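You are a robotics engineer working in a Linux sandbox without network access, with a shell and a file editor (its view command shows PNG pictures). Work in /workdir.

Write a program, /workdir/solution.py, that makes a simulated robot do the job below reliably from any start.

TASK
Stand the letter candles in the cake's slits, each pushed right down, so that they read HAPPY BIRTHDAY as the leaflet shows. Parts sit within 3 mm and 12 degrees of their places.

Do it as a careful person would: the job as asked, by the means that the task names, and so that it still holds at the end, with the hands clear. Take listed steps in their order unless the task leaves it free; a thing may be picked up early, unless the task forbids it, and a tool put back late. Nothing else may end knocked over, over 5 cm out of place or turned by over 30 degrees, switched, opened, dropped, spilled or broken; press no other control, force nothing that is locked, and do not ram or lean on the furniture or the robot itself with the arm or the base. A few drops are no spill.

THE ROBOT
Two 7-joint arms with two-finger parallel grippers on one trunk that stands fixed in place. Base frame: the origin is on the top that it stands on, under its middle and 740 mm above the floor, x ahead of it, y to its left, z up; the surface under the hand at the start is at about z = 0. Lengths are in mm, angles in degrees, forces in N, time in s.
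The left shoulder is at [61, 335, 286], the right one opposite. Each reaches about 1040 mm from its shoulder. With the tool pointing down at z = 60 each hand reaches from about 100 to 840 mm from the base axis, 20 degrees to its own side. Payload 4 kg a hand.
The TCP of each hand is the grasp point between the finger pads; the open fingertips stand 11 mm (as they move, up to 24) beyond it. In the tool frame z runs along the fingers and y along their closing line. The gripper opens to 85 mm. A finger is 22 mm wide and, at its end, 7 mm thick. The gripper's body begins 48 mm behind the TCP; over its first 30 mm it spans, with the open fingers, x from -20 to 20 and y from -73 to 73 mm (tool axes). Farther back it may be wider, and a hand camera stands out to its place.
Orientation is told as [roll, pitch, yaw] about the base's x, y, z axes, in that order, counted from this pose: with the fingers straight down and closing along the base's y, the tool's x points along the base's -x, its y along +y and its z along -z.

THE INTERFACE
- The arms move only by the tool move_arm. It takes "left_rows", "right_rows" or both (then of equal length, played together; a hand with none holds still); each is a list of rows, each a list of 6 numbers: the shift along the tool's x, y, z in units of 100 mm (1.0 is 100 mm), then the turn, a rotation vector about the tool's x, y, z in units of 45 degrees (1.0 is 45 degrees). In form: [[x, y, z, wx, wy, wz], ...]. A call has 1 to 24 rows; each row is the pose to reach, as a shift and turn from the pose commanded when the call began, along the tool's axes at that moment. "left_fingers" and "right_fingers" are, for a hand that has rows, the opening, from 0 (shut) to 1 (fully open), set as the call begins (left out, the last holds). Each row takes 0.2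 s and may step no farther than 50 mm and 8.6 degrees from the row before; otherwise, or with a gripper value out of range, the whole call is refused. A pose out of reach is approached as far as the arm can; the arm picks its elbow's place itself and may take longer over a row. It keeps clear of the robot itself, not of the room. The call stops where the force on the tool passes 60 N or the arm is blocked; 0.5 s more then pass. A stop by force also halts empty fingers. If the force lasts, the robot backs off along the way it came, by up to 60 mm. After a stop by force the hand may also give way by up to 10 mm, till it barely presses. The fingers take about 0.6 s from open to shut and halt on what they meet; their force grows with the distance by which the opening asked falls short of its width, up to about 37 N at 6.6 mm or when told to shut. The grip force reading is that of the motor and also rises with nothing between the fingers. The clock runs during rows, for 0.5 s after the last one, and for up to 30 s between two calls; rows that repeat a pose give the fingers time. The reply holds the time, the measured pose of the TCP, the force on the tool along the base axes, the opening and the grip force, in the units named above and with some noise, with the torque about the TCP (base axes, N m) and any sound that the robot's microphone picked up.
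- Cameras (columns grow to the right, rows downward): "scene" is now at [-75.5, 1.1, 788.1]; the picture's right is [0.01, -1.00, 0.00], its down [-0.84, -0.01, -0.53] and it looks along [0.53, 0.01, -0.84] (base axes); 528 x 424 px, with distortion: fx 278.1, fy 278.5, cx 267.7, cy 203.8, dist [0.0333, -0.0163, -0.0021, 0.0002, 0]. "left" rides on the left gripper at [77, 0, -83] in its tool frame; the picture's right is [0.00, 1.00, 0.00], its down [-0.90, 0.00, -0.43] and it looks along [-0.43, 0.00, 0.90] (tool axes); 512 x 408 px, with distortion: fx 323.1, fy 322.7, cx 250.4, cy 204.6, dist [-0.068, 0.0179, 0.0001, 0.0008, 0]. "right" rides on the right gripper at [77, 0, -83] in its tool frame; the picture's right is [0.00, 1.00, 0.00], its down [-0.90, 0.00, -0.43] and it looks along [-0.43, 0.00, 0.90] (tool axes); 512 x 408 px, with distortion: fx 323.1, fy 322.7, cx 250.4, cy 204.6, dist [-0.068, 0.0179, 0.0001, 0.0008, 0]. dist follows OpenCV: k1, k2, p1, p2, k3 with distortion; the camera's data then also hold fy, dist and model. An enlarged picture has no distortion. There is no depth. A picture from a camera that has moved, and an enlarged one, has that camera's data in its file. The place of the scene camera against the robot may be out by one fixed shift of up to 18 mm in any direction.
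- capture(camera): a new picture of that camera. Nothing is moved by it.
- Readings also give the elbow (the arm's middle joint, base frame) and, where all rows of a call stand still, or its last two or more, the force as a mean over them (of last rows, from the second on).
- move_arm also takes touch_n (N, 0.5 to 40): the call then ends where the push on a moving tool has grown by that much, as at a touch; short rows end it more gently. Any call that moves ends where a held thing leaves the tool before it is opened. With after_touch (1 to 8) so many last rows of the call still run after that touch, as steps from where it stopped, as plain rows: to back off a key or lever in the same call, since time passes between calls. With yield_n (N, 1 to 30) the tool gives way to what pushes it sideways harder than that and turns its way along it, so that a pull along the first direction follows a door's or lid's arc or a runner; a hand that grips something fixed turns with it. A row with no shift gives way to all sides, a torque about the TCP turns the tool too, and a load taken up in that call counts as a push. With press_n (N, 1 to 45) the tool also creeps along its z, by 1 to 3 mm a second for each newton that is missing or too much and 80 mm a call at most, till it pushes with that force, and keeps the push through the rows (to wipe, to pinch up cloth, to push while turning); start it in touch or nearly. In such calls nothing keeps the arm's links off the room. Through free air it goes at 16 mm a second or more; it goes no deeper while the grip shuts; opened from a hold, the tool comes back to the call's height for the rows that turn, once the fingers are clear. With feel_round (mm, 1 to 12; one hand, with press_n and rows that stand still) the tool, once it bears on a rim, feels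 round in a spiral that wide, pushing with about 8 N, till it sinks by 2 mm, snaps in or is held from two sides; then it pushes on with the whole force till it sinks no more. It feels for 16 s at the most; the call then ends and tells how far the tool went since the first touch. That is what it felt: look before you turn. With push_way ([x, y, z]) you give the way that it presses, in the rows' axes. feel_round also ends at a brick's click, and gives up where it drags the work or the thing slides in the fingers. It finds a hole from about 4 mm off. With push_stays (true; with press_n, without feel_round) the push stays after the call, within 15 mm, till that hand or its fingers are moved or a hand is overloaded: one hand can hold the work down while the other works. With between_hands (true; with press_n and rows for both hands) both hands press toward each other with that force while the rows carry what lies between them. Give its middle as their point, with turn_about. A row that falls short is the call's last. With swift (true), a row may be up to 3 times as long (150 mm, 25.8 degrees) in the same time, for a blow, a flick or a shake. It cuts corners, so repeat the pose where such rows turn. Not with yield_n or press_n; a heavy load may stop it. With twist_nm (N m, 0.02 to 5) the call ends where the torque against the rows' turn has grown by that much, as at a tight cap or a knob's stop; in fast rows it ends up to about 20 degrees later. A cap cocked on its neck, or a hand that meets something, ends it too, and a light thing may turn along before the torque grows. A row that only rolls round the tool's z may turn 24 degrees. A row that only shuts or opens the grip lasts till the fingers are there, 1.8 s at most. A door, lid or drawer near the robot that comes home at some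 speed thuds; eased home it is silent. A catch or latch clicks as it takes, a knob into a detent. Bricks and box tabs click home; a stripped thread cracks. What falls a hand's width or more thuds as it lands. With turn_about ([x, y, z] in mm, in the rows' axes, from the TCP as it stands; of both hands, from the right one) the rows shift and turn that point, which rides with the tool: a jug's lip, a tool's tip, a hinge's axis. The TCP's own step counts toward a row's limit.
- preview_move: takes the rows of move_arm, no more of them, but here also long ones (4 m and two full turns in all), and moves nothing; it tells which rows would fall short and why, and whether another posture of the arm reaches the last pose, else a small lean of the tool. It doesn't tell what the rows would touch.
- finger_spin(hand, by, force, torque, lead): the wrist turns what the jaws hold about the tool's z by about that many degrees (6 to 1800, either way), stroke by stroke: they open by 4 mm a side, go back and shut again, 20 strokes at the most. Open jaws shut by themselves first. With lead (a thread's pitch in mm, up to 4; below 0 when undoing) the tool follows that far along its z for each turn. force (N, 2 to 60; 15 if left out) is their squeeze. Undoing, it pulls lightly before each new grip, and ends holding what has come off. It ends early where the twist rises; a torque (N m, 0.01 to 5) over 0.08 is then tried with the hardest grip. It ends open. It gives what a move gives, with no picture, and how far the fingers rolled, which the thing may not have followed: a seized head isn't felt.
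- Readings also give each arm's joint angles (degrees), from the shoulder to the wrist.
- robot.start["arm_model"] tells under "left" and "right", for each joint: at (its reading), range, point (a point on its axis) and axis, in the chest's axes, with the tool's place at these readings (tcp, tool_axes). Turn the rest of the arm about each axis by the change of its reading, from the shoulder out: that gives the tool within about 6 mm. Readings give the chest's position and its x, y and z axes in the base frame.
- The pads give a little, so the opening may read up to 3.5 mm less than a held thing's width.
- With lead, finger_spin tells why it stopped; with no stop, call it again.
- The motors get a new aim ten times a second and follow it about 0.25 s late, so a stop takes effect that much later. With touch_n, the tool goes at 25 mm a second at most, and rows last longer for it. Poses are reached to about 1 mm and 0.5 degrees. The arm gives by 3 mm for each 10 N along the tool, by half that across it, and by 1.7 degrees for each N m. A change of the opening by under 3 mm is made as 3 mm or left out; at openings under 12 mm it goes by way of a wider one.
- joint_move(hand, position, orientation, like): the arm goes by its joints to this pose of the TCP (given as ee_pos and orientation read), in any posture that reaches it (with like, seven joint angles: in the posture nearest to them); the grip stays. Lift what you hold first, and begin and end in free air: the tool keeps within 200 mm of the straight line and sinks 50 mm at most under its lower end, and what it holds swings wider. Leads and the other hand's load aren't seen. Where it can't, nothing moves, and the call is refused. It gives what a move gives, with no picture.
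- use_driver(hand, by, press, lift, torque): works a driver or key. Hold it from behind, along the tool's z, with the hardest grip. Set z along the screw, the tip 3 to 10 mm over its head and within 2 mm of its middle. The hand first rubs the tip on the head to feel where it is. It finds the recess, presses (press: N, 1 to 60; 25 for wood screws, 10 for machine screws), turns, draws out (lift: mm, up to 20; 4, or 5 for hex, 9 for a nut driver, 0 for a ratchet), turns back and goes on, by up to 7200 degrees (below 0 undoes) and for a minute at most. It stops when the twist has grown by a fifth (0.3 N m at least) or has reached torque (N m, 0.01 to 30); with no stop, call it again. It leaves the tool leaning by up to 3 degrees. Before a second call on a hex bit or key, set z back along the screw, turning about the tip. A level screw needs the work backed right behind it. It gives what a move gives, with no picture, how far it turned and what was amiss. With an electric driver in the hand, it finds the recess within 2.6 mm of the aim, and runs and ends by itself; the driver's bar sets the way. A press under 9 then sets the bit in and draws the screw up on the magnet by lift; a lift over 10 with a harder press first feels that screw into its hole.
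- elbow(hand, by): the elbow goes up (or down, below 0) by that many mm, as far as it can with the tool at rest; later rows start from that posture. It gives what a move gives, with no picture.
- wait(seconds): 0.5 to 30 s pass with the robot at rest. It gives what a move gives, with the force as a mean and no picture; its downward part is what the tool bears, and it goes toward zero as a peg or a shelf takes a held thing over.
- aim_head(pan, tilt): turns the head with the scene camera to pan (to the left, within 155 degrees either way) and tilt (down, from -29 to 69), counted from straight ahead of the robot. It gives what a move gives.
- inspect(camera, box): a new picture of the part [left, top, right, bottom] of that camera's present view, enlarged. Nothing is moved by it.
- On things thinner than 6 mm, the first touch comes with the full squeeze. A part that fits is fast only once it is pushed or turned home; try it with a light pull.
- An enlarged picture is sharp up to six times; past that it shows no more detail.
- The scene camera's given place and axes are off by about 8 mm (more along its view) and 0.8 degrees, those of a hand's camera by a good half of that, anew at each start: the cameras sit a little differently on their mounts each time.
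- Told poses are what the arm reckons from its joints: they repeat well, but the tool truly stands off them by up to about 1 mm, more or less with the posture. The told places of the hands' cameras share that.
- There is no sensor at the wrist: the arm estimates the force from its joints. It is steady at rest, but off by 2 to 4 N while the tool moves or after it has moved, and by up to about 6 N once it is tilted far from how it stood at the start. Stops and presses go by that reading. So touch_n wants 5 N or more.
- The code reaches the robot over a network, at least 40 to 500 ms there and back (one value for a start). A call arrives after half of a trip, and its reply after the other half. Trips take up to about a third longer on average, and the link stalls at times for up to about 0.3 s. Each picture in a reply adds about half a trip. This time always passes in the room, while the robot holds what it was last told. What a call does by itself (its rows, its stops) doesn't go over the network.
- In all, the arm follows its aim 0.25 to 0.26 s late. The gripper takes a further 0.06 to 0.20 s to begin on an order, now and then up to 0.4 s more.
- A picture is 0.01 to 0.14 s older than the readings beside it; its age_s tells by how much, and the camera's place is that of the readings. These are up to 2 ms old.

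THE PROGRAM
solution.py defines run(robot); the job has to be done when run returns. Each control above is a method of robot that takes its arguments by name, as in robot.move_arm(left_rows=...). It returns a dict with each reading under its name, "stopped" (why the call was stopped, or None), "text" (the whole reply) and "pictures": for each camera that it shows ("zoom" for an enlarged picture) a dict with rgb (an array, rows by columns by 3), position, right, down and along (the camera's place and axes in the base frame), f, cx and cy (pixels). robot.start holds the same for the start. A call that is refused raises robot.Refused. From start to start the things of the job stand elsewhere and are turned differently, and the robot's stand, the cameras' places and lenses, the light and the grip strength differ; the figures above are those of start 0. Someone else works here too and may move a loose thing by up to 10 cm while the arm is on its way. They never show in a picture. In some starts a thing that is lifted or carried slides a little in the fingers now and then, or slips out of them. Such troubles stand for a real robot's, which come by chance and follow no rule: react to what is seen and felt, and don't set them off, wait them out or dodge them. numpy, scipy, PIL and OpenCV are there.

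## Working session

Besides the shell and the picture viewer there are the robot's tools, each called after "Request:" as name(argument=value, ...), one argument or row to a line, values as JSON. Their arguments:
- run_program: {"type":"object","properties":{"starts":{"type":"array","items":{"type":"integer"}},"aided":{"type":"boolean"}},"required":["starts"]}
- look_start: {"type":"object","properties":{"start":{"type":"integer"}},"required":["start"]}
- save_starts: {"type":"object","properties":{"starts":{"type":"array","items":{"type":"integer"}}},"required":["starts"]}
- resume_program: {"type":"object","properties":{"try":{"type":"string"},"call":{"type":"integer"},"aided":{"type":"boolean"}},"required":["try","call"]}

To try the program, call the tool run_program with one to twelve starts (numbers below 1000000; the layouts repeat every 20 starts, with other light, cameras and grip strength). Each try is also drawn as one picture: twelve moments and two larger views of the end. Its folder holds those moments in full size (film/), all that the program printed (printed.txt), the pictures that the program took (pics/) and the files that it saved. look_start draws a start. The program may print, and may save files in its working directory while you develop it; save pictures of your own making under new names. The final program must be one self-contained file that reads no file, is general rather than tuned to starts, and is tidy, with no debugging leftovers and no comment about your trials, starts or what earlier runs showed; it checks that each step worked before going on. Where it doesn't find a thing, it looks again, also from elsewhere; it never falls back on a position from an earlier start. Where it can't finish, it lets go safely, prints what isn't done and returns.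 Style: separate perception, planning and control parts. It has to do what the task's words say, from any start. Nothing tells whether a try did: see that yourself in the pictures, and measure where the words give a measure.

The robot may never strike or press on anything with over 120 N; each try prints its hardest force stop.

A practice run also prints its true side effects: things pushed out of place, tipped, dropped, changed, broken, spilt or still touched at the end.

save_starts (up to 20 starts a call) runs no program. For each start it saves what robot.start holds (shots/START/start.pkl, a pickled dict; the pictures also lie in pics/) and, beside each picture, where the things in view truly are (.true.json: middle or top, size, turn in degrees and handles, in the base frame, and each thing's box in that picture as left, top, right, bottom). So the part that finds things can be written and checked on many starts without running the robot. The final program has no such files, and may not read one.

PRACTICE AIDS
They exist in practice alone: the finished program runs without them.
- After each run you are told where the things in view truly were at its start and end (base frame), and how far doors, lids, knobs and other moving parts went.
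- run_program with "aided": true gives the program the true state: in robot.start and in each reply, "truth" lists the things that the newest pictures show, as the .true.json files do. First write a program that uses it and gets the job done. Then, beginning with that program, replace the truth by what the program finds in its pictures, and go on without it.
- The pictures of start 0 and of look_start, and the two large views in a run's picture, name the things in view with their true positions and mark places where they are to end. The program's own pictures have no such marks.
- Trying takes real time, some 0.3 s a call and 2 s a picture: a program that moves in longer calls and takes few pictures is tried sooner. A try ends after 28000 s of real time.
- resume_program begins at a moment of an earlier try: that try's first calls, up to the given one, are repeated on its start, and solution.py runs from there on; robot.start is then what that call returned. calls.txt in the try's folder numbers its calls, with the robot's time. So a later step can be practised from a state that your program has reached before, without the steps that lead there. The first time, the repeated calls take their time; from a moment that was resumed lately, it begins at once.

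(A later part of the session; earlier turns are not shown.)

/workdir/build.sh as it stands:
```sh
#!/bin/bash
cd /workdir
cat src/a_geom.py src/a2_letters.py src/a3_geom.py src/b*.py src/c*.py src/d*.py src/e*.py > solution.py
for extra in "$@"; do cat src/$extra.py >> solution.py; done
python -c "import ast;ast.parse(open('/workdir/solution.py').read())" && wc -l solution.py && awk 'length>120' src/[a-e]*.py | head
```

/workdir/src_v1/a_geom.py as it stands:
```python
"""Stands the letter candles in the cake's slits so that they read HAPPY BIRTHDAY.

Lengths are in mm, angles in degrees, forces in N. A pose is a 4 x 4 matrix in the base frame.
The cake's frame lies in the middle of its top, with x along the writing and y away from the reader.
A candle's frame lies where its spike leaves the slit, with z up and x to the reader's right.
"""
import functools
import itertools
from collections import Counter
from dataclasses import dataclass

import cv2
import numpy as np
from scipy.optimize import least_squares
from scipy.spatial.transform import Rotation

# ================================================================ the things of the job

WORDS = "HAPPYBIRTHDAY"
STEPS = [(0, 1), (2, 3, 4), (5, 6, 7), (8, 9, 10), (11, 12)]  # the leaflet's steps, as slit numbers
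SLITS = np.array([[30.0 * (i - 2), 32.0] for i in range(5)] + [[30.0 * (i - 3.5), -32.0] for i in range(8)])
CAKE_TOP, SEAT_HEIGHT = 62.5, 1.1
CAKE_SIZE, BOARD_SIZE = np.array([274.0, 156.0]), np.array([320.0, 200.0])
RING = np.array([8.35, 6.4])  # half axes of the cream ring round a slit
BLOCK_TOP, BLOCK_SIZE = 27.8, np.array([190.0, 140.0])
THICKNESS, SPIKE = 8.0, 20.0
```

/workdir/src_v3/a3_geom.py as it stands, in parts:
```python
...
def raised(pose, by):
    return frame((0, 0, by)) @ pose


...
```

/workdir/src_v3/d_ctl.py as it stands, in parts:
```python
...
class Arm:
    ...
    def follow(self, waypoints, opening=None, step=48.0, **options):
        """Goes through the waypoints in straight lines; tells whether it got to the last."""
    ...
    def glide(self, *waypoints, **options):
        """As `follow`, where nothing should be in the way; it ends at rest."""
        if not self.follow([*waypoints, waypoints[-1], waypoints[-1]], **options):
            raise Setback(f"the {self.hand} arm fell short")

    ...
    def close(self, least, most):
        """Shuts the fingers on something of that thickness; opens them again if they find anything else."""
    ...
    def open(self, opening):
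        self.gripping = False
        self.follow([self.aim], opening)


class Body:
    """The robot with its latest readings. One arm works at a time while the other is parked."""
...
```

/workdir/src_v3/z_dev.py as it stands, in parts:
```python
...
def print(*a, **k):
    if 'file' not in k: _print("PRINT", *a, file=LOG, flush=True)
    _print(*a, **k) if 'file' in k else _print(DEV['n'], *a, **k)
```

```bash
cd /workdir; cat src/b4_edges.py src/b5_find.py src/b6_fallen.py src/c_plan.py; cat t50.py lib.py edit.py ends.py; ls runs | tail -40
```

```text
@functools.cache
def wire(letter):
    """Points along all edges of a letter, with the edges' directions."""
    corners, _, sides = prism(letter)
    points, directions = [], []
    for a, b in corners[np.r_[sides[:, :2], sides[:, 2:], sides[:, ::3]]]:
        count = max(1, round(np.linalg.norm(b - a) / 1.3))
        points += [a + (b - a) * (k + 1) / (count + 1) for k in range(count)]
        directions += [(b - a) / np.linalg.norm(b - a)] * count
    return np.array(points), np.array(directions)


@functools.cache
def solid(letter):
    """Where the letter's face has wax: ten cells to the millimetre, from x = -20 and z = -5."""
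    cells = np.zeros((400, 400), np.uint8)
    cv2.fillPoly(cells, [np.int32(np.round(10 * (np.array(loop) + (20, 5)))) for loop in OUTLINES[letter]], 1)
    return cv2.erode(cells, np.ones((3, 3), np.uint8)) > 0


def in_wax(letter, points):
    cells = np.int32(np.clip(10 * (points[..., ::2] + (20, 5)), 0, 399))
    return solid(letter)[cells[..., 1], cells[..., 0]] & (np.abs(points[..., 1]) < THICKNESS / 2 - 0.1)


class Edges:
    """Scores poses close to a given one by the contrast along the letter's visible edges."""

    def __init__(self, view, letter, pose):
        points, directions = wire(letter)
        rays = apply(inverse(pose), view.pose[:3, 3]) - points
        rays /= np.linalg.norm(rays, axis=1)[:, None]
        keep = ~np.any(in_wax(letter, points[:, None] + rays[:, None] * np.arange(0.5, 36, 0.5)[:, None]), 1)
        self.view, self.points = view, points[keep]
        along = view.project(apply(pose, self.points + directions[keep])) - view.project(apply(pose, self.points))
        self.weights = np.linalg.norm(along, axis=1) + 1e-6
        self.normals = along[:, ::-1] * (1, -1) / self.weights[:, None]
        self.weights /= self.weights.sum()
        scale = view.scale(pose[:3, 3])
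        shade = cv2.GaussianBlur(np.log(view.rgb + 20), (0, 0), max(0.7, 0.3 * scale))
        self.slopes = [cv2.Sobel(shade, cv2.CV_32F, *order, scale=scale / 8) for order in ((1, 0), (0, 1))]

    def score(self, pose):
        points = apply(pose, self.points)[None]
        x, y = (self.view.sample(slope, points)[0] for slope in self.slopes)
        contrast = np.linalg.norm(x * self.normals[:, :1] + y * self.normals[:, 1:], axis=1)
        return float(self.weights @ (contrast / (contrast + 0.4)))


def cross_edges(view, pose):
    """The contrast of the edges that run across a held letter's side."""
    scale = view.scale(pose[:3, 3])
    shade = cv2.GaussianBlur(np.log(view.rgb + 20), (0, 0), sigmaX=1.2 * scale, sigmaY=0.3 * scale)
    contrast = np.linalg.norm(cv2.Sobel(shade, cv2.CV_32F, 0, 1, scale=scale / 8), axis=2)
    return contrast / (contrast + 0.5)


def measure_slide(letter, before, after):
    """How far a held candle slid across the line of sight between two (view, expected pose) pairs."""
    middle = np.array([0, 0, 16.0])
    eye = apply(inverse(before[1]), before[0].pose[:3, 3]) * (1, 0, 1)
    sight = (middle - eye) / np.linalg.norm(middle - eye)
    across, rays = np.cross(sight, (0, 1, 0)), prism(letter)[0] - eye
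    extent = rays @ across / (rays @ sight) * np.linalg.norm(middle - eye)
    places, shifts = np.arange(extent.min() - 1, extent.max() + 1, 0.15), np.arange(-7, 7.1, 0.2)
    profiles = [view.sample(cross_edges(view, pose), apply(pose, middle + np.add.outer(by, places)[..., None] * across))
                for (view, pose), by in ((before, [0]), (after, shifts))]
    first, others = (profile - profile.mean(1, keepdims=True) for profile in profiles)
    likeness = others @ first[0] / (np.linalg.norm(others, axis=1) * np.linalg.norm(first) + 1e-6)
    best = np.argmax(likeness - 0.03 * np.abs(shifts))
    return across * shifts[best] * (likeness[best] > 0.55)


def finger_offset(view, tool):
    """Where along the tool's y a hand's camera sees the middle between its shut fingers."""
    step, reach = 0.05, 40
    pads = plane_grid(tool @ frame((11, 0, 9), turn("y", 90)), 16, 28, step)[:, ::10]
    profile = cv2.GaussianBlur(np.log(view.sample(view.rgb, pads) + 10).mean(1)[None], (0, 0), 3)[0]
    contrast = np.linalg.norm(np.gradient(profile, axis=0), axis=1)
    contrast /= contrast + 0.01
    windows = np.lib.stride_tricks.sliding_window_view(contrast, len(contrast) - 2 * reach)
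    return step * (np.argmax(np.sum(windows * windows[:, ::-1], 1)) - reach)


# ================================================================ perception: finding the candles

ON_A_TOP = [(1, 0, 0, 0, 0, 0), (0, 1, 0, 0, 0, 0), (0, 0, 0, 0, 0, 4)]


@dataclass(eq=False)
class Candle:
    letter: str
    pose: np.ndarray
    quality: float = 0.0

    @property
    def fallen(self):
        return self.pose[2, 2] < 0.95

    @property
    def middle(self):
        return apply(self.pose, (0, 0, 16))


def fit_standing(view, candle, span):
    """A standing candle fitted anew within `span` of where it should be: by its outline, then by its edges."""
    patch = Patch(view, candle.letter, candle.pose, 24 + span)
    shifts = np.arange(-span, span + 1, 3)
    start = max((candle.pose @ frame((x, y, 0)) for x in shifts for y in shifts), key=patch.score)
    rough = climb(patch.score, start, ON_A_TOP)[1]
    edges = Edges(view, candle.letter, rough)
    guesses = [*(rough @ frame((x, 0, 0)) for x in (0, -1.5, 1.5, -3, 3)), candle.pose]
    pose = max((climb(edges.score, guess, ON_A_TOP, (0.5, 0.25, 0.12)) for guess in guesses), key=lambda fit: fit[0])[1]
    return Candle(candle.letter, pose, patch.overlap(pose))


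def fit_in_slit(view, letter, seat):
    """That letter fitted to a slit, at whatever height it may stand in it."""
    patch = Patch(view, letter, raised(seat, 6), 34)
    pose = raised(seat, max(range(-2, 19), key=lambda height: patch.fill(raised(seat, height)) - 0.01 * abs(height)))
    if patch.overlap(pose) > 0.3:
        pose = max((raised(pose, by) for by in np.arange(-3, 3.1, 0.25)), key=Edges(view, letter, pose).score)
    return Candle(letter, pose, patch.overlap(pose))


def read_slit(view, cake, slit, least):
    """The candle that stands in a slit, or None; the letter that belongs there has to fit with the `least` quality."""
    for letter in dict.fromkeys(WORDS[slit] + WORDS):
        candle = fit_in_slit(view, letter, seat_pose(cake, slit))
        if candle.quality > (least if letter == WORDS[slit] else 0.7):
            return candle
    return None


def wax_spots(view, letter, height):
    """Places, at that height, of the candle-sized spots of a letter's colour."""
    sure = wax(cv2.GaussianBlur(view.rgb, (0, 0), 0.8), letter)
    spots = cv2.morphologyEx(np.uint8(sure > 0.7), cv2.MORPH_CLOSE, np.ones((3, 3), np.uint8))
    _, _, stats, middles = cv2.connectedComponentsWithStats(spots)
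    for (_, _, width, tall, area), pixel in zip(stats[1:], middles[1:]):
        place = view.locate(pixel, height)
        size = 1 / view.scale(place)
        if 40 < area * size ** 2 < 1000 and max(width, tall) * size < 55:
            yield place


def find_blocks(view, cake):
    """What may be the wooden blocks, best first: wood-coloured rectangles with other colours round them."""
    step = 4.0
    wood = membership(cv2.GaussianBlur(view.rgb, (0, 0), 0.7), WOOD)
    inner = within(np.eye(4), BLOCK_SIZE + 6, plane_grid(np.eye(4), *(BLOCK_SIZE + 70), step))
    contrast = inner / np.sum(inner) - 2 * ~inner / np.sum(~inner)
    blocks = []
    for pose in sweep(BLOCK_TOP, step, lambda grid: cv2.filter2D(
            view.sample(wood, grid) * ~within(cake, BOARD_SIZE, grid), -1, contrast)):
        if all(gap(pose, block)[0] > 130 for block in blocks):
            blocks.append(pose)
    return blocks[:4]


def distinct(candles):
    """Of candles that claim the same place, the one that fits best."""
    kept = []
    for candle in sorted(candles, key=lambda candle: -candle.quality):
        if all(gap(candle.pose, other.pose)[0] > 22 for other in kept):
            kept.append(candle)
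    return kept


def on_wood(view, pose):
    """Whether wood shows round a candle's foot."""
    ground = plane_grid(pose, 36, 36, 2.0)
    return membership(view.sample(view.rgb, ground), WOOD).mean() > 0.3


def find_standing(view, block):
    """The candles that stand in a block. A letter that hardly shows which way it faces follows its neighbours."""
    found = []
    for letter in COLOURS:
        for place in wax_spots(view, letter, BLOCK_TOP + 20):
            if within(block, BLOCK_SIZE - 10, place):
                guesses = [upright(*place[:2], BLOCK_TOP, yaw_of(block) + way) for way in (0, 180)]
                patch = Patch(view, letter, guesses[0], 32)
                (front, facing), (back, averted) = (climb(patch.score, guess, ON_A_TOP[:2]) for guess in guesses)
                quality = patch.overlap(facing if front > back else averted)
                lead = (front - back) / max(front, back, 1) * (letter in "PBRD")
                if quality > 0.5 and on_wood(view, facing) and view.sees(apply(facing, prism(letter)[0])).all():
                    found.append((letter, facing, averted, quality, lead))
    custom = 0.1 * np.sign(0.03 + sum(fit[-1] for fit in found))
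    return distinct([Candle(letter, facing if lead + custom > 0 else averted, quality)
                     for letter, facing, averted, quality, lead in found])


# ================================================================ perception: a fallen candle

ANY_WAY = np.diag([1, 1, 1, 4, 4, 4])
ALONG_SPIKE = np.array([[(0, 0, z) for z in np.linspace(-2, 2 - SPIKE, 17)]])


def without(view, candles):
    """The view with these candles blacked out."""
    for candle in candles:
        corners = apply(candle.pose, prism(candle.letter)[0])
        if view.sees(corners).any():
            margin = np.ones((3 + 2 * int(1.5 * view.scale(corners[0])),) * 2, np.uint8)
            view.rgb[cv2.dilate(silhouette(view.project(corners), candle.letter, view.rgb.shape[:2]), margin) > 0] = 0
    return view


def wax_middle(views, letter, place):
    """The point near a place at which all views show the most of that letter's wax."""
    grid = place + np.mgrid[-30:31:2, -30:31:2, -40:41:2].reshape(3, 31 * 31, -1).transpose(1, 2, 0)
    shares = [view.sample(cv2.GaussianBlur(wax(view.rgb, letter) ** 3, (0, 0), 7 * view.scale(place)), grid)
              for view in views]
    return grid.reshape(-1, 3)[np.argmax(np.prod(shares, 0))]


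def pale_streaks(view, place):
    """How much each pixel looks like a white spike: colourless, and lighter than what lies to either side."""
    scale = view.scale(place)
    pale = cv2.GaussianBlur(view.rgb.min(-1), (0, 0), 0.4 * scale)
    lead = cv2.morphologyEx(pale, cv2.MORPH_TOPHAT, np.ones((int(9 * scale),) * 2, np.uint8)) / (pale + 20)
    colourless = np.clip((view.rgb.min(-1) / (view.rgb.max(-1) + 1) - 0.7) / 0.12, 0, 1)
    return cv2.GaussianBlur(np.clip(lead / 0.25, 0, 1) * colourless, (0, 0), 1.2 * scale)


def fit_fallen(views, letter, place):
    """A candle that lies any way up near a place, fitted to views from several sides."""
    middle, foot = wax_middle(views, letter, place), frame((0, 0, -16))
    patches = [Patch(view, letter, frame(middle) @ foot, 32) for view in views]
    streaks = [pale_streaks(view, middle) for view in views]

    def score(centre):
        spike = apply(centre @ foot, ALONG_SPIKE)
        return sum(patch.score(centre @ foot) + 1200 * patch.view.sample(streak, spike).mean()
                   for patch, streak in zip(patches, streaks))
    guesses = sorted((frame(middle, way) for way in Rotation.random(2000, 0).as_matrix()), key=score, reverse=True)
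    rough = max((climb(score, guess, ANY_WAY, (2,)) for guess in guesses[:10]), key=lambda fit: fit[0])[1]
    flips = [rough @ frame(rotation=turn(axis, 180)) for axis in "xyz"]
    centre = max((climb(score, guess, ANY_WAY) for guess in [rough, *flips]), key=lambda fit: fit[0])[1]
    edges = [Edges(view, letter, centre @ foot) for view in views]
    centre = climb(lambda pose: sum(edge.score(pose @ foot) for edge in edges) + score(pose) / 12000,
                   centre, ANY_WAY, (1, 0.5, 0.25))[1]
    return Candle(letter, centre @ foot, float(np.median([patch.overlap(centre @ foot) for patch in patches])))


def fallen_spots(view, letter, cake):
    """Where a view shows that letter's colour on the cake or round it, short of the leaflets behind."""
    back = max(FRONT_X, cake[0, 3] + np.abs(cake[0, :2]) @ BOARD_SIZE / 2) + 15
    on_top = [place for place in wax_spots(view, letter, CAKE_TOP + 8) if within(cake, CAKE_SIZE, place)]
    beside = [place for place in wax_spots(view, letter, 18) if not within(cake, CAKE_SIZE, place)]
    return [place for place in on_top + beside if 120 < place[0] < back]


# ================================================================ planning: postures and routes

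UPPER_ARM, FOREARM, WRIST_TO_TCP = 420.8, 314.4, 309.5
HAND_CAMERA = (77, 0, -83)  # in the tool's frame
FINGERTIPS = 24.0  # how far they stand beyond the TCP when nearly shut
TRAVEL_Z = 180.0  # a carried candle clears the standing ones
OUT_OF_REACH = 100.0  # the strain of a posture that the arm can't take


def shoulder(hand):
    return np.array([60.0, 330.0 * SIDE[hand], 286.0])


def joint_signs(hand):
    s = SIDE[hand]
    return np.array([-s, 1, s, 1, s, 1, s])


def wrist(tool):
    return tool[:3, 3] - WRIST_TO_TCP * tool[:3, 2]


def zyz_angles(rotation, nearest_zero):
    """Of a rotation's two sets of z-y-z angles, the one whose given angle is nearest to zero."""
    a = np.degrees(np.arctan2(rotation[1, 2], rotation[0, 2]))
    b = np.degrees(np.arccos(np.clip(rotation[2, 2], -1, 1)))
    c = np.degrees(np.arctan2(rotation[2, 1], -rotation[2, 0]))
    return min([a, b, c], [wrap(a + 180), -b, wrap(c + 180)], key=lambda angles: abs(angles[nearest_zero]))


def joint_angles(hand, tool, swivel=0):
    """The posture for a tool pose, with the elbow turned outward from upright by `swivel`."""
    line = wrist(tool) - shoulder(hand)
    reach = np.clip(np.linalg.norm(line), 150, UPPER_ARM + FOREARM - 0.01)
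    bend = np.degrees(np.arccos((reach ** 2 - UPPER_ARM ** 2 - FOREARM ** 2) / (2 * UPPER_ARM * FOREARM)))
    lift = np.degrees(np.arccos((reach ** 2 + UPPER_ARM ** 2 - FOREARM ** 2) / (2 * UPPER_ARM * reach)))
    upper = (turn("z", np.degrees(np.arctan2(line[1], line[0])))
             @ turn("y", np.degrees(np.arctan2(np.hypot(*line[:2]), line[2])))
             @ turn("z", -swivel * SIDE[hand]) @ turn("y", -lift))
    rest = (upper @ turn("y", bend)).T @ tool[:3, :3] @ turn("z", 180)
    return np.array([*zyz_angles(upper, 2), bend, *zyz_angles(rest, 0)]) * joint_signs(hand)


def tool_pose(hand, joints):
    pose = frame(shoulder(hand))
    lengths = (0, 0, UPPER_ARM, 0, FOREARM, 0, WRIST_TO_TCP)
    for axis, angle, length in zip("zyzyzyz", joints * joint_signs(hand), lengths):
        pose = pose @ frame(rotation=turn(axis, angle)) @ frame((0, 0, length))
    return pose @ frame(rotation=turn("z", 180))


def aloft(tool):
    """The tool lifted straight up to the travelling height."""
    return raised(tool, max(0.0, TRAVEL_Z - tool[2, 3]))


def standoff(tool):
    """The tool backed off along its fingers to the travelling height, from where its camera sees past them."""
    return tool @ frame((0, 0, max(0.0, TRAVEL_Z - tool[2, 3]) / min(tool[2, 2], -0.5)))


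def strain(hand, poses, swivel):
    """A cost for coming close to the joints' limits or to the other shoulder in any of these poses."""
    total, joints = 0.0, [joint_angles(hand, pose, swivel) for pose in poses]
    for pose, q in zip(poses, joints):
        clearance = min(np.linalg.norm(p - shoulder(OTHER[hand])) for p in (wrist(pose), apply(pose, (0, 0, -200))))
        spare = np.array([(145 - q[3]) / 12, (q[3] - 15) / 30, (117 - abs(q[5])) / 20, (175 - abs(q[6])) / 30,
                          (clearance - 130) / 100])
        total += 7 * np.sum(np.clip(1 - spare, 0, None) ** 2) + OUT_OF_REACH * np.sum(spare < 0.2)
    return total + OUT_OF_REACH * (np.ptp([q[4] + q[6] for q in joints]) > 150) + (swivel / 20) ** 2


def best_swivel(hand, tool):
    """The least strain of working at a pose, and the elbow's swivel for it."""
    poses = [tool, aloft(tool), standoff(tool)]
    plain = strain(hand, poses, 0)
    if plain < 1:
        return plain, 0
    return min((plain, 0), *((strain(hand, poses, swivel), swivel) for swivel in (20, -20, 40)))


def route(hand, start, goal, depth=0):
    """Postures to pass so that a swing of the joints neither dips nor bulges toward the leaflets."""
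    ends = [tool_pose(hand, q)[:3, 3] for q in (start, goal)]
    points = np.array([tool_pose(hand, q)[:3, 3] for q in np.linspace(start, goal, 11)])
    low, far = min(TRAVEL_Z, *(end[2] for end in ends)), max(FRONT_X, *(end[0] for end in ends))
    direct = np.linalg.norm(points - np.linspace(*ends, 11), axis=1).max() < 170
    if depth == 2 or (direct and points[:, 2].min() > low - 12 and points[:, 0].max() < far + 12):
        return [goal]
    middle = (start + goal) / 2
    via = tool_pose(hand, middle)
    via[0, 3], via[2, 3] = min(via[0, 3], far - 20), max(via[2, 3], low + 10)
    while joint_angles(hand, via)[3] > 138:
        via = raised(via, 10)
    q = joint_angles(hand, via)
    q[6] = np.clip(middle[6] + wrap(q[6] - middle[6]), -170, 170)
    return route(hand, start, q, depth + 1) + route(hand, q, goal, depth + 1)


def looking_down(hand, x, y, z, yaw):
    return frame((x, y, z), turn("z", yaw * SIDE[hand]) @ TOOL_DOWN)


def park_pose(hand):
    """Out at the side, where the arm hides nothing from the scene camera."""
    return looking_down(hand, 225, 625 * SIDE[hand], 230, 180)


def lookout_poses(hand):
    return [looking_down(hand, 330, y * SIDE[hand], 330, yaw) for y, yaw in ((300, 180), (0, 180), (300, 60))]


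def calibration_poses(hand, cake):
    """Views of the cake from several sides and heights."""
    views = ((230, 40, 50), (190, 130, -50), (170, 130, 50), (200, 220, 0))
    return [looking_down(hand, *cake[:2, 3], z, yaw) @ frame((-20, aside, 0)) for z, yaw, aside in views]


def hidden(place, tool, cake):
    """Whether the cake stands between a place and a hand's camera."""
    line = np.linspace(place, apply(tool, HAND_CAMERA), 60)
    return np.any(within(cake, CAKE_SIZE + 6, line) & (line[:, 2] < CAKE_TOP + 4))


def plan_views_round(place, cake):
    """The hand and its poses from which a camera most easily sees a place from three sides."""
    options = []
    for hand, first, spread, lean in itertools.product(SIDE, range(-40, 121, 40), (100, 70, 50), (10, 0)):
        poses = [standoff(looking_down(hand, *place, first + k * spread) @ frame(rotation=turn("y", -lean)))
                 for k in range(3)]
        cost = sum(best_swivel(hand, pose)[0] + 40 * hidden(place, pose, cake) for pose in poses)
        options.append((cost - spread / 5 - lean / 3 - SIDE[hand] * place[1] / 40, hand, poses))
    return min(options, key=lambda option: option[0])[1:]


def plan_face_view(seat, hands):
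    """The hand and its pose from which a camera most easily sees the face of a letter in that seat."""
    options = []
    for hand, way, lean in itertools.product(hands, (90, -90), (20, 10, 0)):
        goal = seat @ frame((0, 0, 16), turn("z", way) @ TOOL_DOWN @ turn("y", -lean))
        options.append((best_swivel(hand, standoff(goal))[0] - lean / 5 + wrist(goal)[0] / 100, hand, standoff(goal)))
    return min(options, key=lambda option: option[0])[1:]


# ================================================================ planning: grips and order

@dataclass(eq=False)
class Move:
    """One candle's way to its slit, or to none yet; `grip` is the tool's pose in the candle's frame."""
    candle: Candle
    slit: int | None
    hand: str
    grip: np.ndarray


def face_grip(side, lean):
    """A pinch of the letter's two faces, with the camera to one side and the fingers leaning along the face."""
    rotation = np.diag([side, -side, -1.0]) @ turn("y", -lean)
    pad_middle = (0, 0, 8 + 8 * abs(np.sin(np.radians(lean))) - 11 * rotation[2, 2])
    return frame(pad_middle - (FINGERTIPS - 11) * rotation[:, 2], rotation)


def is_seated(candle, slit):
    return bool(candle) and candle.letter == WORDS[slit] and candle.pose[2, 3] < CAKE_TOP + SEAT_HEIGHT + 2.5


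def plan_move(cake, slits, stock, active, failures, hands=tuple(SIDE)):
    """The easiest move of the earliest step that can be worked on, or None."""
    for step in STEPS:
        pairs = [(candle, slit) for slit in step for candle in stock
                 if candle.letter == WORDS[slit] and slits[slit] in (None, candle)]
        options = []
        for (candle, slit), hand, side, lean in itertools.product(pairs, hands, (1, -1), range(-35, 16, 5)):
            grip = face_grip(side, lean)
            strained = sum(best_swivel(hand, pose @ grip)[0] for pose in (candle.pose, seat_pose(cake, slit)))
            cost = strained + (lean / 15) ** 2 + np.linalg.norm(wrist(candle.pose @ grip) - shoulder(hand)) / 150
            cost += 3 * (hand != active) + 0.5 * (side < 0) + 8 * failures[candle.letter, hand, side]
            if strained < OUT_OF_REACH:
                options.append((cost, Move(candle, slit, hand, grip)))
        if options:
            return min(options, key=lambda option: option[0])[1]
    return None


# ================================================================ planning: a fallen candle

SPIKE_HOLDS, LETTER_HOLDS = (-14, -19), (14, 22, 30, 4)  # where along a fallen candle it may be pinched
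FINGER_SPREAD = ((0, 7), (6, 12), (20, 13), (34, 13), (38, 32), (65, 52))  # a finger's bulk, from its tip up


def tops(cake, blocks, standing):
    """The tops of all that stands on the table, as poses with their sizes."""
    return [(raised(cake, 1), CAKE_SIZE), (raised(cake, 3 - CAKE_TOP), BOARD_SIZE),
            *((block, BLOCK_SIZE) for block in blocks), *((raised(pose, 32), (25, 11)) for pose in standing)]


def headroom(tool, opening, obstacles):
    """How far the open fingers stay above the tops that are under them."""
    points = apply(tool, [(x, side * (opening / 2 + share * bulk), FINGERTIPS - up) for up, bulk in FINGER_SPREAD
                          for x in (-11, 0, 11) for side in (1, -1) for share in (0, 0.5, 1)])
    return min(np.min(points[within(top, size, points), 2] - top[2, 3], initial=99) for top, size in obstacles)


def pinch_across(pose, along, way=0):
    """The tool's pose for a pinch from above across a fallen candle, that far along it."""
    across = np.cross((0, 0, 1), pose[:3, 2])
    yaw, slope = np.degrees([np.arctan2(-across[0], across[1]), np.arcsin(pose[2, 2])])
    rotation = turn("z", yaw) @ TOOL_DOWN @ turn("y", -slope / 2 * (along < 0)) @ turn("z", way)
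    return frame(apply(pose, (0, 0, along)), rotation) @ frame((0, 0, 2 - FINGERTIPS))


def plan_rescue(candle, obstacles):
    """The move that lifts a fallen candle, by its spike if there is room; also the opening for it."""
    options = []
    for (rank, along), hand, way in itertools.product(enumerate(SPIKE_HOLDS + LETTER_HOLDS), SIDE, (0, 180)):
        goal = pinch_across(candle.pose, along, way)
        corners = apply(inverse(goal) @ candle.pose, prism(candle.letter)[0])
        opening = 14 if along < 0 else 8 + np.ptp(corners[:, 1])
        strained = best_swivel(hand, goal)[0]
        if headroom(goal, opening, obstacles) > -3 and strained < OUT_OF_REACH and (along > 0 or way == 0):
            cost = 30 * (along > 0) + rank + min(strained, 20) - SIDE[hand] * goal[1, 3] / 40
            options.append((cost, Move(candle, None, hand, inverse(candle.pose) @ goal), opening))
    return min(options, key=lambda option: option[0], default=(None,) * 3)[1:]


def plan_lay_down(move, blocks):
    """A pose for a fallen candle, as it is tilted now, in a block's free lane and with its spike in easy reach."""
    def cost(pose):
        again = min(best_swivel(hand, pinch_across(pose, SPIKE_HOLDS[0]))[0] for hand in SIDE)
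        return best_swivel(move.hand, pose @ move.grip)[0] + again
    candle = move.candle
    lowest = apply(candle.pose, [*prism(candle.letter)[0], (0, 0, -SPIKE)])[:, 2].min()
    heading = np.degrees(np.arctan2(candle.pose[1, 2], candle.pose[0, 2]))
    lying = frame((0, 0, candle.pose[2, 3] - lowest), turn("z", -heading) @ candle.pose[:3, :3])
    poses = [block @ upright(x, 0, 0, way) @ lying for block in blocks for x in (0, -45, 45) for way in (0, 180)]
    return min(poses, key=cost, default=candle.pose)


def offer_poses(hand):
    """Where a hand that holds a spike goes, and how it then turns the letter up and toward the other hand."""
    level = looking_down(hand, 320, 0, 260, -90)
    return level, level @ frame(rotation=turn("y", -45))
import re,glob,numpy as np
np.set_printoptions(precision=2,suppress=True,linewidth=170)
R=[]
for f in sorted(glob.glob('runs/0[12]*/log.txt')):
    M=[]
    for l in open(f):
        m=re.match(r'(\d+) (move_arm|joint_move) (\w+) t=\S+ (\[.*?\]) (\[.*?\]) J\[.*?\] F(\[.*?\]) g=([\d.]+)',l)
        if m: M.append((int(m[1]),m[3],np.array(eval(m[4])),np.array(eval(m[5])),np.array(eval(m[6])),float(m[7])))
    for i in range(1,len(M)-2):
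        a,b,c,d=M[i-1:i+3]
        if a[5]>20 and 6<b[5]<10 and b[2][2]<70 and 10<c[2][2]-b[2][2]<18 and d[2][2]>170:
            R.append((c[4][2]-b[4][2],c[4][2]-a[4][2],d[4][2]-b[4][2],c[4][2]-d[4][2],f[5:-8],b[0],b[1],b[2],b[3],a[4],b[4],c[4],d[4]))
print(len(R))
A=np.array([r[:4] for r in R]); print(np.percentile(A,[0,1,5,25,50,75,95,99,100],axis=0))
for r in sorted(R,key=lambda r:r[0])[:25]: print(*[np.round(x,1) if not isinstance(x,str) else x for x in r])
import glob,pickle,sys
src=''.join(open(f).read() for f in ['/workdir/src/a_geom.py','/workdir/src/a2_letters.py','/workdir/src/a3_geom.py']+sorted(glob.glob('/workdir/src/b*.py'))+sorted(glob.glob('/workdir/src/c*.py')))
exec(compile(src,'src','exec'))
from mont import mont
np.set_printoptions(precision=2,suppress=True,linewidth=170)
def shots(d,pat='*'): 
    out=[]
    for f in sorted(glob.glob(f'{d}/shot*_{pat}.pkl')):
        p=pickle.load(open(f,'rb')); p['n']=int(f.split('shot')[-1][:3]); out.append(p)
    return out
def tool(p,h=None):
    h=h or p['cam']; return frame(p['read'][h+'_ee_pos'],Rotation.from_euler('xyz',p['read'][h+'_orientation'],degrees=True).as_matrix()@TOOL_DOWN)
COL = dict(red='H', orange='A', yellow='P', green='Y', blue='B', purple='I', pink='R', teal='T', white='D')
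def tcake(p,z=62.5):
    t=[t for t in p['truth'] if t['name']=='birthday cake']
    return upright(*t[0]['centre'][:2],z,t[0]['yaw']) if t else None
def bgr(a): return np.clip(a,0,255).astype(np.uint8)[:,:,::-1].copy()
RUNS=sorted(glob.glob('/workdir/runs/008_*')+glob.glob('/workdir/runs/009_*'),key=lambda d:int(d.split('start')[-1]))
CAL=pickle.load(open('/workdir/my/CAL.pkl','rb'))
def tcandles(p): return [(COL[t['name'].split()[0]],upright(*t['centre'][:2],t['centre'][2]-6.2,t['yaw'])) for t in p['truth'] if 'letter' in t['name'] and t.get('tilt',90)<5]
import os
GAIN=pickle.load(open('/workdir/my/GAIN.pkl','rb')) if os.path.exists('/workdir/my/GAIN.pkl') else {}
def view(d,p): return View(p,CAL[d][p['cam']],GAIN[d][p['cam']])
def load(f):
    p=pickle.load(open(f,'rb')); v=View.__new__(View); v.__dict__.update(p['view']); v.rgb=np.float32(v.rgb); v.meta=p; v.name=f; return v
def views(d,pat='*'): return [load(f) for f in sorted(glob.glob(f'{d}/v*_{pat}.pkl'))]
def sub(p,*pairs):
    p='/workdir/src/'+p; s=open(p).read()
    for a,b in pairs:
        assert s.count(a)==1,(p,a,s.count(a))
        s=s.replace(a,b)
    open(p,'w').write(s)
def between(p,a,b,new):
    p='/workdir/src/'+p; s=open(p).read(); i=s.index(a); j=s.index(b,i)
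    open(p,'w').write(s[:i]+new+s[j:])
import sys,re,glob
for d in sorted(glob.glob('/workdir/runs/'+sys.argv[1]+'_*')):
    print(d[-14:]); 
    for l in open(d+'/log.txt'):
        if re.search('fit_fallen|plan_rescue|PRINT',l): print('  ',l.strip()[:170])
013_start218
013_start219
014_start201
014_start203
014_start219
015_start0
015_start1
015_start2
016_start13
016_start4
016_start6
016_start9
017_start0
018_start2
019_start0
019_start2
019_start6
020_start11
020_start19
020_start8
021_start11
021_start5
021_start8
022_start11
022_start14
022_start17
022_start8
023_start304
023_start305
023_start306
023_start307
023_start308
023_start309
023_start310
023_start311
023_start312
023_start313
023_start314
023_start317
024_start312
```

```bash
cd /workdir; ls runs/023_start308 runs/023_start308/film runs/024_start312 runs/024_start312/pics; ls runs/023_start308/pics | grep png | tr '\n' ' '; cat runs/023_start308/printed.txt; cat runs/024_start312/printed.txt; head -c 1500 runs/023_start308/calls.txt
```

```text
runs/023_start308:
calls.txt
film
film.png
pics
printed.txt
solution.py

runs/023_start308/film:
00_0s.png
01_34s.png
02_68s.png
03_94s.png
04_124s.png
05_179s.png
06_251s.png
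07_349s.png
08_435s.png
09_512s.png
10_599s.png
11_642s.png

runs/024_start312:
calls.txt
film
film.png
pics
printed.txt
solution.py

runs/024_start312/pics:
075_right.json
075_right.png
078_right.json
078_right.png
082_right.json
082_right.png
085_right.json
085_right.png
088_right.json
088_right.png
092_right.json
092_right.png
095_right.json
095_right.png
000_left.png 000_right.png 000_scene.png 010_scene.png 011_zoom.png 017_left.png 021_left.png 024_left.png 030_left.png 039_right.png 043_right.png 046_right.png 052_right.png 056_scene.png 057_zoom.png 058_scene.png 059_zoom.png 060_scene.png 061_zoom.png 062_zoom.png 065_zoom.png 067_zoom.png 072_zoom.png 076_right.png 078_right.png 079_zoom.png 088_zoom.png 092_zoom.png 094_zoom.png 098_zoom.png 102_right.png 104_right.png 105_zoom.png 113_zoom.png 118_zoom.png 120_zoom.png 124_zoom.png 128_right.png 130_right.png 131_zoom.png 139_zoom.png 143_zoom.png 145_zoom.png 149_zoom.png 152_right.png 155_right.png 156_zoom.png 164_zoom.png 172_zoom.png 174_zoom.png 178_zoom.png 182_left.png 184_left.png 185_zoom.png 193_zoom.png 196_zoom.png 198_zoom.png 202_zoom.png 206_left.png 208_left.png 209_zoom.png 216_zoom.png 222_zoom.png 224_zoom.png 229_zoom.png 232_right.png 236_scene.png 237_zoom.png 238_scene.png 239_zoom.png 240_zoom.png 243_right.png 245_right.png 246_zoom.png 254_zoom.png 257_zoom.png 259_zoom.png 264_zoom.png 267_right.png 269_right.png 270_zoom.png 278_zoom.png 285_zoom.png 287_zoom.png 292_zoom.png 295_left.png 297_left.png 298_zoom.png 305_zoom.png 309_zoom.png 311_zoom.png 315_zoom.png 318_left.png 320_left.png 321_zoom.png 329_zoom.png 336_zoom.png 338_zoom.png 343_zoom.png 346_right.png 348_right.png 349_zoom.png 356_zoom.png 359_zoom.png 362_zoom.png 366_zoom.png 369_right.png 371_right.png 372_zoom.png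 379_zoom.png 384_zoom.png 386_zoom.png 390_zoom.png 393_right.png 395_right.png 396_zoom.png 404_zoom.png 409_scene.png 410_zoom.png Looking again: the slit for the I is not where it was.
All candles are seated: HAPPY BIRTHDAY.
start [346.6, -404.4, 60.2] [-0.3, -4.8, 105.4] F [1.2, -0.6, -0.7] M [-0.27, 0.05, 0.05] 8.1
14 [346.8, -403.8, 74.6] [-0.3, -4.9, 105.5] F [0.1, 0.6, -5.3] M [-0.4, -0.22, 0.0] 8.1
   rest [346.7, -403.8, 74.6] [-0.3, -4.9, 105.5] F [0.5, 0.3, -5.1] M [-0.41, -0.24, -0.01] 8.1
30 [347.3, -404.2, 90.3] [-0.1, -4.9, 105.5] F [-1.6, -0.5, -5.2] M [-0.28, -0.56, -0.09] 8.4
   rest [347.3, -404.2, 90.3] [-0.1, -4.9, 105.4] F [-0.9, 0.2, -5.6] M [-0.47, -0.48, -0.09] 8.4
down [347.0, -404.1, 69.4] [0.1, -5.2, 105.5] F [-0.1, 0.5, -0.6] M [-0.12, 0.04, 0.06] 8.1
   rest [347.0, -404.1, 69.2] [0.1, -5.3, 105.5] F [0.0, 0.6, -0.5] M [-0.14, 0.06, 0.07] 8.1
open [347.0, -404.1, 69.2] [0.1, -5.3, 105.4] F [0.3, 0.9, -0.2] M [-0.29, 0.13, 0.11] 25.5
   rest [347.0, -404.1, 69.2] [0.1, -5.3, 105.4] F [0.4, 0.8, -0.2] M [-0.29, 0.15, 0.11] 25.5
closed [347.0, -404.1, 69.2] [0.1, -5.3, 105.5] F [0.3, 0.9, -0.1] M [-0.29, 0.15, 0.11] 8.1
   rest [347.0, -404.1, 69.2] [0.1, -5.3, 105.5] F [0.3, 0.9, -0.2] M [-0.28, 0.15, 0.12] 8.1
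14 [346.9, -404.1, 82.3] [0.1, -5.2, 105.5] F [0.0, 0.2, -2.0] M [-0.06, 0.07, -0.13] 8.1
   rest [346.8, -404.0, 82.2] [0.1, -5.3, 105.4] F [0.0, 0.3, -2.0] M [-0.07, 0.07, -0.13] 8.1
30 [346.7, -403.9, 98.2] [0.1, -5.2, 105.5] F [-0.4, -0.8, -1.4] M [0.11, -0.06, -0.13] 8.1
   rest [346.6, -403.9, 98.2] [0.1, -5.3, 105.5] F [-0.4, -0.7, -1.3] M [0.1, -0.04, -0.11] 8.1
1 1.1 s move_arm
2 3.0 s joint_move
3 5.2 s joint_move
4 8.7 s joint_move
5 10.4 s move_arm
6 23.1 s joint_move
7 23.2 s capture
8 24.9 s inspect
9 28.7 s joint_move
10 32.7 s joint_move
11 33.9 s move_arm
12 34.1 s capture
13 39.3 s joint_move
14 40.6 s move_arm
15 40.7 s capture
16 42.3 s joint_move
17 43.5 s move_arm
18 43.7 s capture
19 44.6 s move_arm
20 49.8 s joint_move
21 51.0 s move_arm
22 51.2 s capture
23 56.6 s joint_move
24 61.7 s joint_move
25 64.9 s joint_move
26 68.1 s joint_move
27 69.4 s move_arm
28 69.5 s capture
29 75.6 s joint_move
30 76.8 s move_arm
31 77.0 s capture
32 78.8 s joint_move
33 80.1 s move_arm
34 80.3 s capture
35 81.2 s move_arm
36 87.2 s joint_move
37 88.4 s move_arm
38 88.6 s capture
39 93.9 s joint_move
40 98.7 s joint_move
41 98.8 s capture
42 100.2 s inspect
43 100.6 s capture
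44 102.0 s inspect
45 102.8 s capture
46 104.0 s inspect
47 104.4 s inspect
48 110.7 s joint_move
49 110.8 s inspect
50 112.4 s move_arm
51 112.6 s inspect
52 114.9 s move_arm
53 116.0 s move_arm
54 117.2 s move_arm
55 117.4 s inspect
56 119.1 s move_arm
57 123.6 s joint_move
58 123.8 s capture
59 125.3 s move_arm
60 125.5 s capture
61 125.7 s inspect
62 127.0 s move_arm
63 131.9 s move_arm
64 134.5 s move_arm
65 137.6 s move_arm
66 138.6 s move_arm
67 139.9 s move_arm
68 140.1 s inspect
69 141.1 s move_arm
70 148.7 s joint_move
71 148.8 s inspect
72 150.4 s move_arm
73 150.6 s inspect
74 152.9 s move_arm
75 154.2 s move_arm
76 155.4 s move_arm
77 155.6 s inspect
```

```bash
cd /workdir; cat mont.py; python - <<'E'
import cv2,numpy as np
d='runs/023_start308/pics/'
fs=['222_zoom','224_zoom','229_zoom','232_right','236_scene','237_zoom','243_right','245_right','246_zoom']
ims=[cv2.resize(cv2.imread(d+f+'.png'),(512,408)) for f in fs]
for im,f in zip(ims,fs): cv2.putText(im,f,(5,20),0,0.7,(0,0,255),2)
cv2.imwrite('my/m308.png',np.vstack([np.hstack(ims[i:i+3]) for i in (0,3,6)]))
E
```

```text
import sys, cv2, numpy as np
def mont(ims, out, cols=3, labels=None):
    h=max(i.shape[0] for i in ims); w=max(i.shape[1] for i in ims)
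    rows=(len(ims)+cols-1)//cols
    M=np.zeros((rows*h,cols*w,3),np.uint8)
    for k,i in enumerate(ims):
        y,x=k//cols*h,k%cols*w
        M[y:y+i.shape[0],x:x+i.shape[1]]=i
        if labels: cv2.putText(M,str(labels[k]),(x+3,y+14),0,0.5,(0,255,255),1)
    cv2.imwrite(out,M)
if __name__=='__main__':
    out=sys.argv[1]; cols=int(sys.argv[2])
    mont([cv2.imread(f) for f in sys.argv[3:]],out,cols,[f.split('/')[-1][:-4] for f in sys.argv[3:]])
```

View /workdir/my/m308.png

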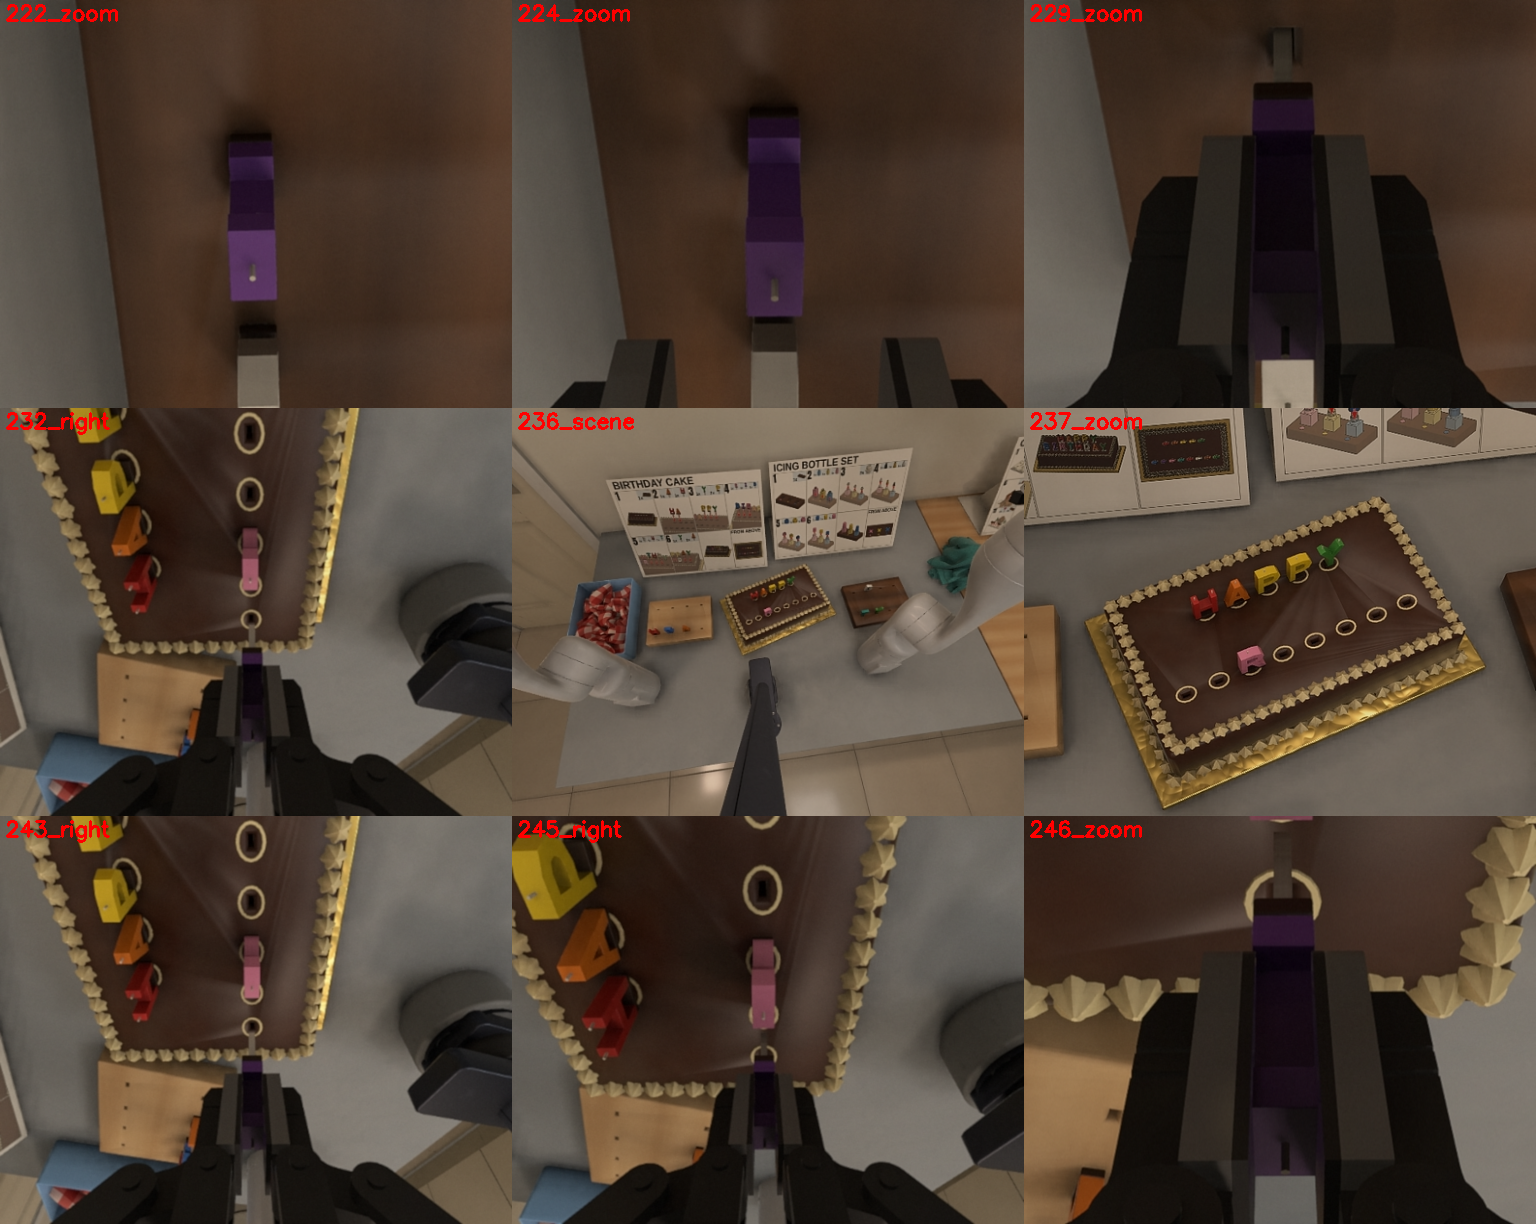

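```bash
cd /workdir; d=runs/023_start308/pics; python mont.py my/m308b.png 2 $d/011_zoom.png $d/057_zoom.png $d/237_zoom.png $d/410_zoom.png; sed -n '155,215p' runs/023_start308/calls.txt | tr '\n' ';'
```

```text
155 290.6 s move_arm;156 293.3 s move_arm;157 296.3 s move_arm;158 297.4 s move_arm;159 298.6 s move_arm;160 298.8 s inspect;161 299.9 s move_arm;162 302.2 s joint_move;163 302.3 s inspect;164 303.9 s move_arm;165 304.1 s inspect;166 306.4 s move_arm;167 307.6 s move_arm;168 308.9 s move_arm;169 309.0 s inspect;170 310.8 s move_arm;171 313.9 s joint_move;172 314.0 s capture;173 315.6 s move_arm;174 315.7 s capture;175 315.9 s inspect;176 317.3 s move_arm;177 322.1 s move_arm;178 324.8 s move_arm;179 328.0 s move_arm;180 329.1 s move_arm;181 330.3 s move_arm;182 330.5 s inspect;183 331.6 s move_arm;184 335.1 s joint_move;185 338.9 s joint_move;186 344.7 s joint_move;187 344.8 s inspect;188 346.6 s move_arm;189 346.7 s inspect;190 349.0 s move_arm;191 350.3 s move_arm;192 351.6 s move_arm;193 351.7 s inspect;194 353.4 s move_arm;195 358.2 s joint_move;196 358.4 s capture;197 363.6 s joint_move;198 368.6 s joint_move;199 368.8 s capture;200 370.2 s inspect;201 370.9 s capture;202 372.0 s inspect;203 372.3 s inspect;204 377.5 s joint_move;205 382.6 s joint_move;206 382.8 s capture;207 384.3 s move_arm;208 384.5 s capture;209 384.7 s inspect;210 386.1 s move_arm;211 390.8 s move_arm;212 393.5 s move_arm;213 396.4 s move_arm;214 398.0 s move_arm;215 399.3 s move_arm;
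```

View /workdir/my/m308b.png

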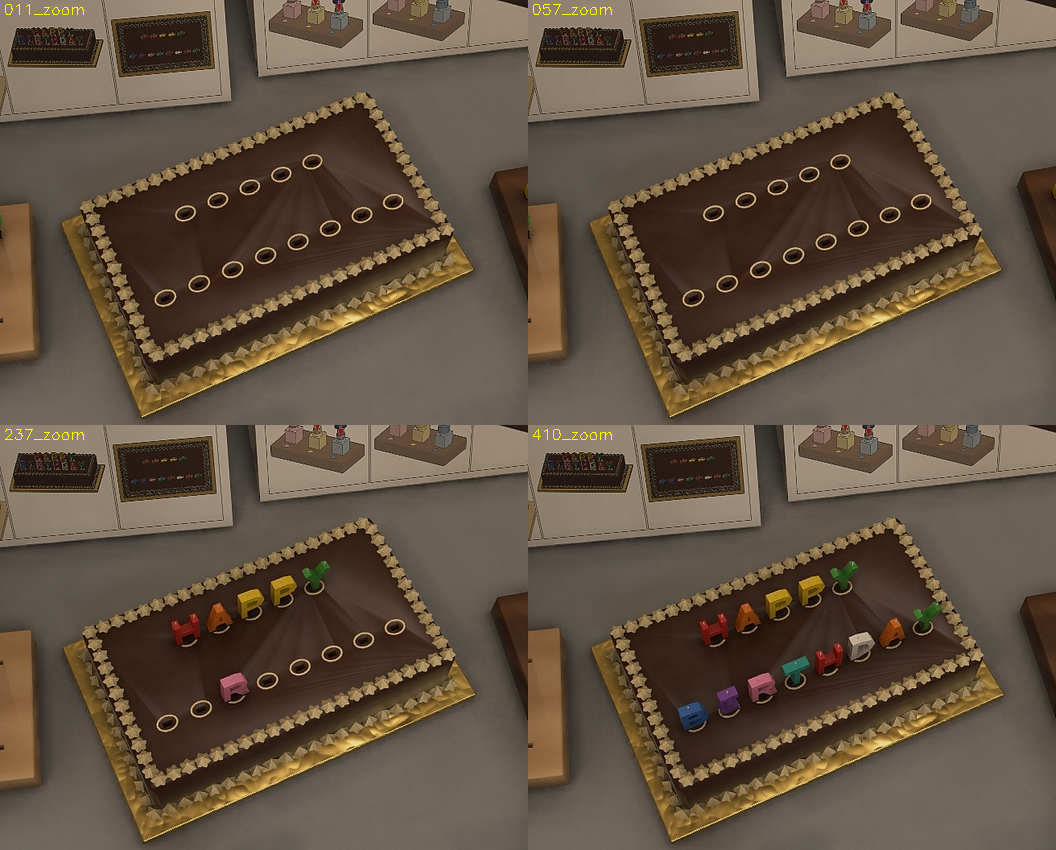

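```bash
cd /workdir; cat > src/z_jam.py <<'E'


def run(robot):
    body = Body(robot); arm = body.arms['right']
    def say(tag):
        s = body.state
        print(tag, s['right_ee_pos'], 'F', s['right_contact_force'], 'M', s['right_moment'], s['right_finger_gap'])
    say('start')
    def pattern():
        arm.glide(raised(arm.aim, 14)); say('14')
        arm.glide(raised(arm.aim, 16)); say('30')
        for k in range(4):
            arm.glide(raised(arm.aim, -2)); say('  down2')
    top = arm.aim
    pattern()
    arm.follow([top], step=1.3, touch_n=9); say('down')
    arm.open(26); say('open')
    arm.glide(top); say('bottom')
    pattern()
    arm.glide(raised(top, 38)); say('38')
    arm.follow([top], touch_n=9); say('bottom')
    arm.close(6, 10); say('closed')
    pattern()
E
./build.sh z_jam
```

```text
1467 solution.py
```

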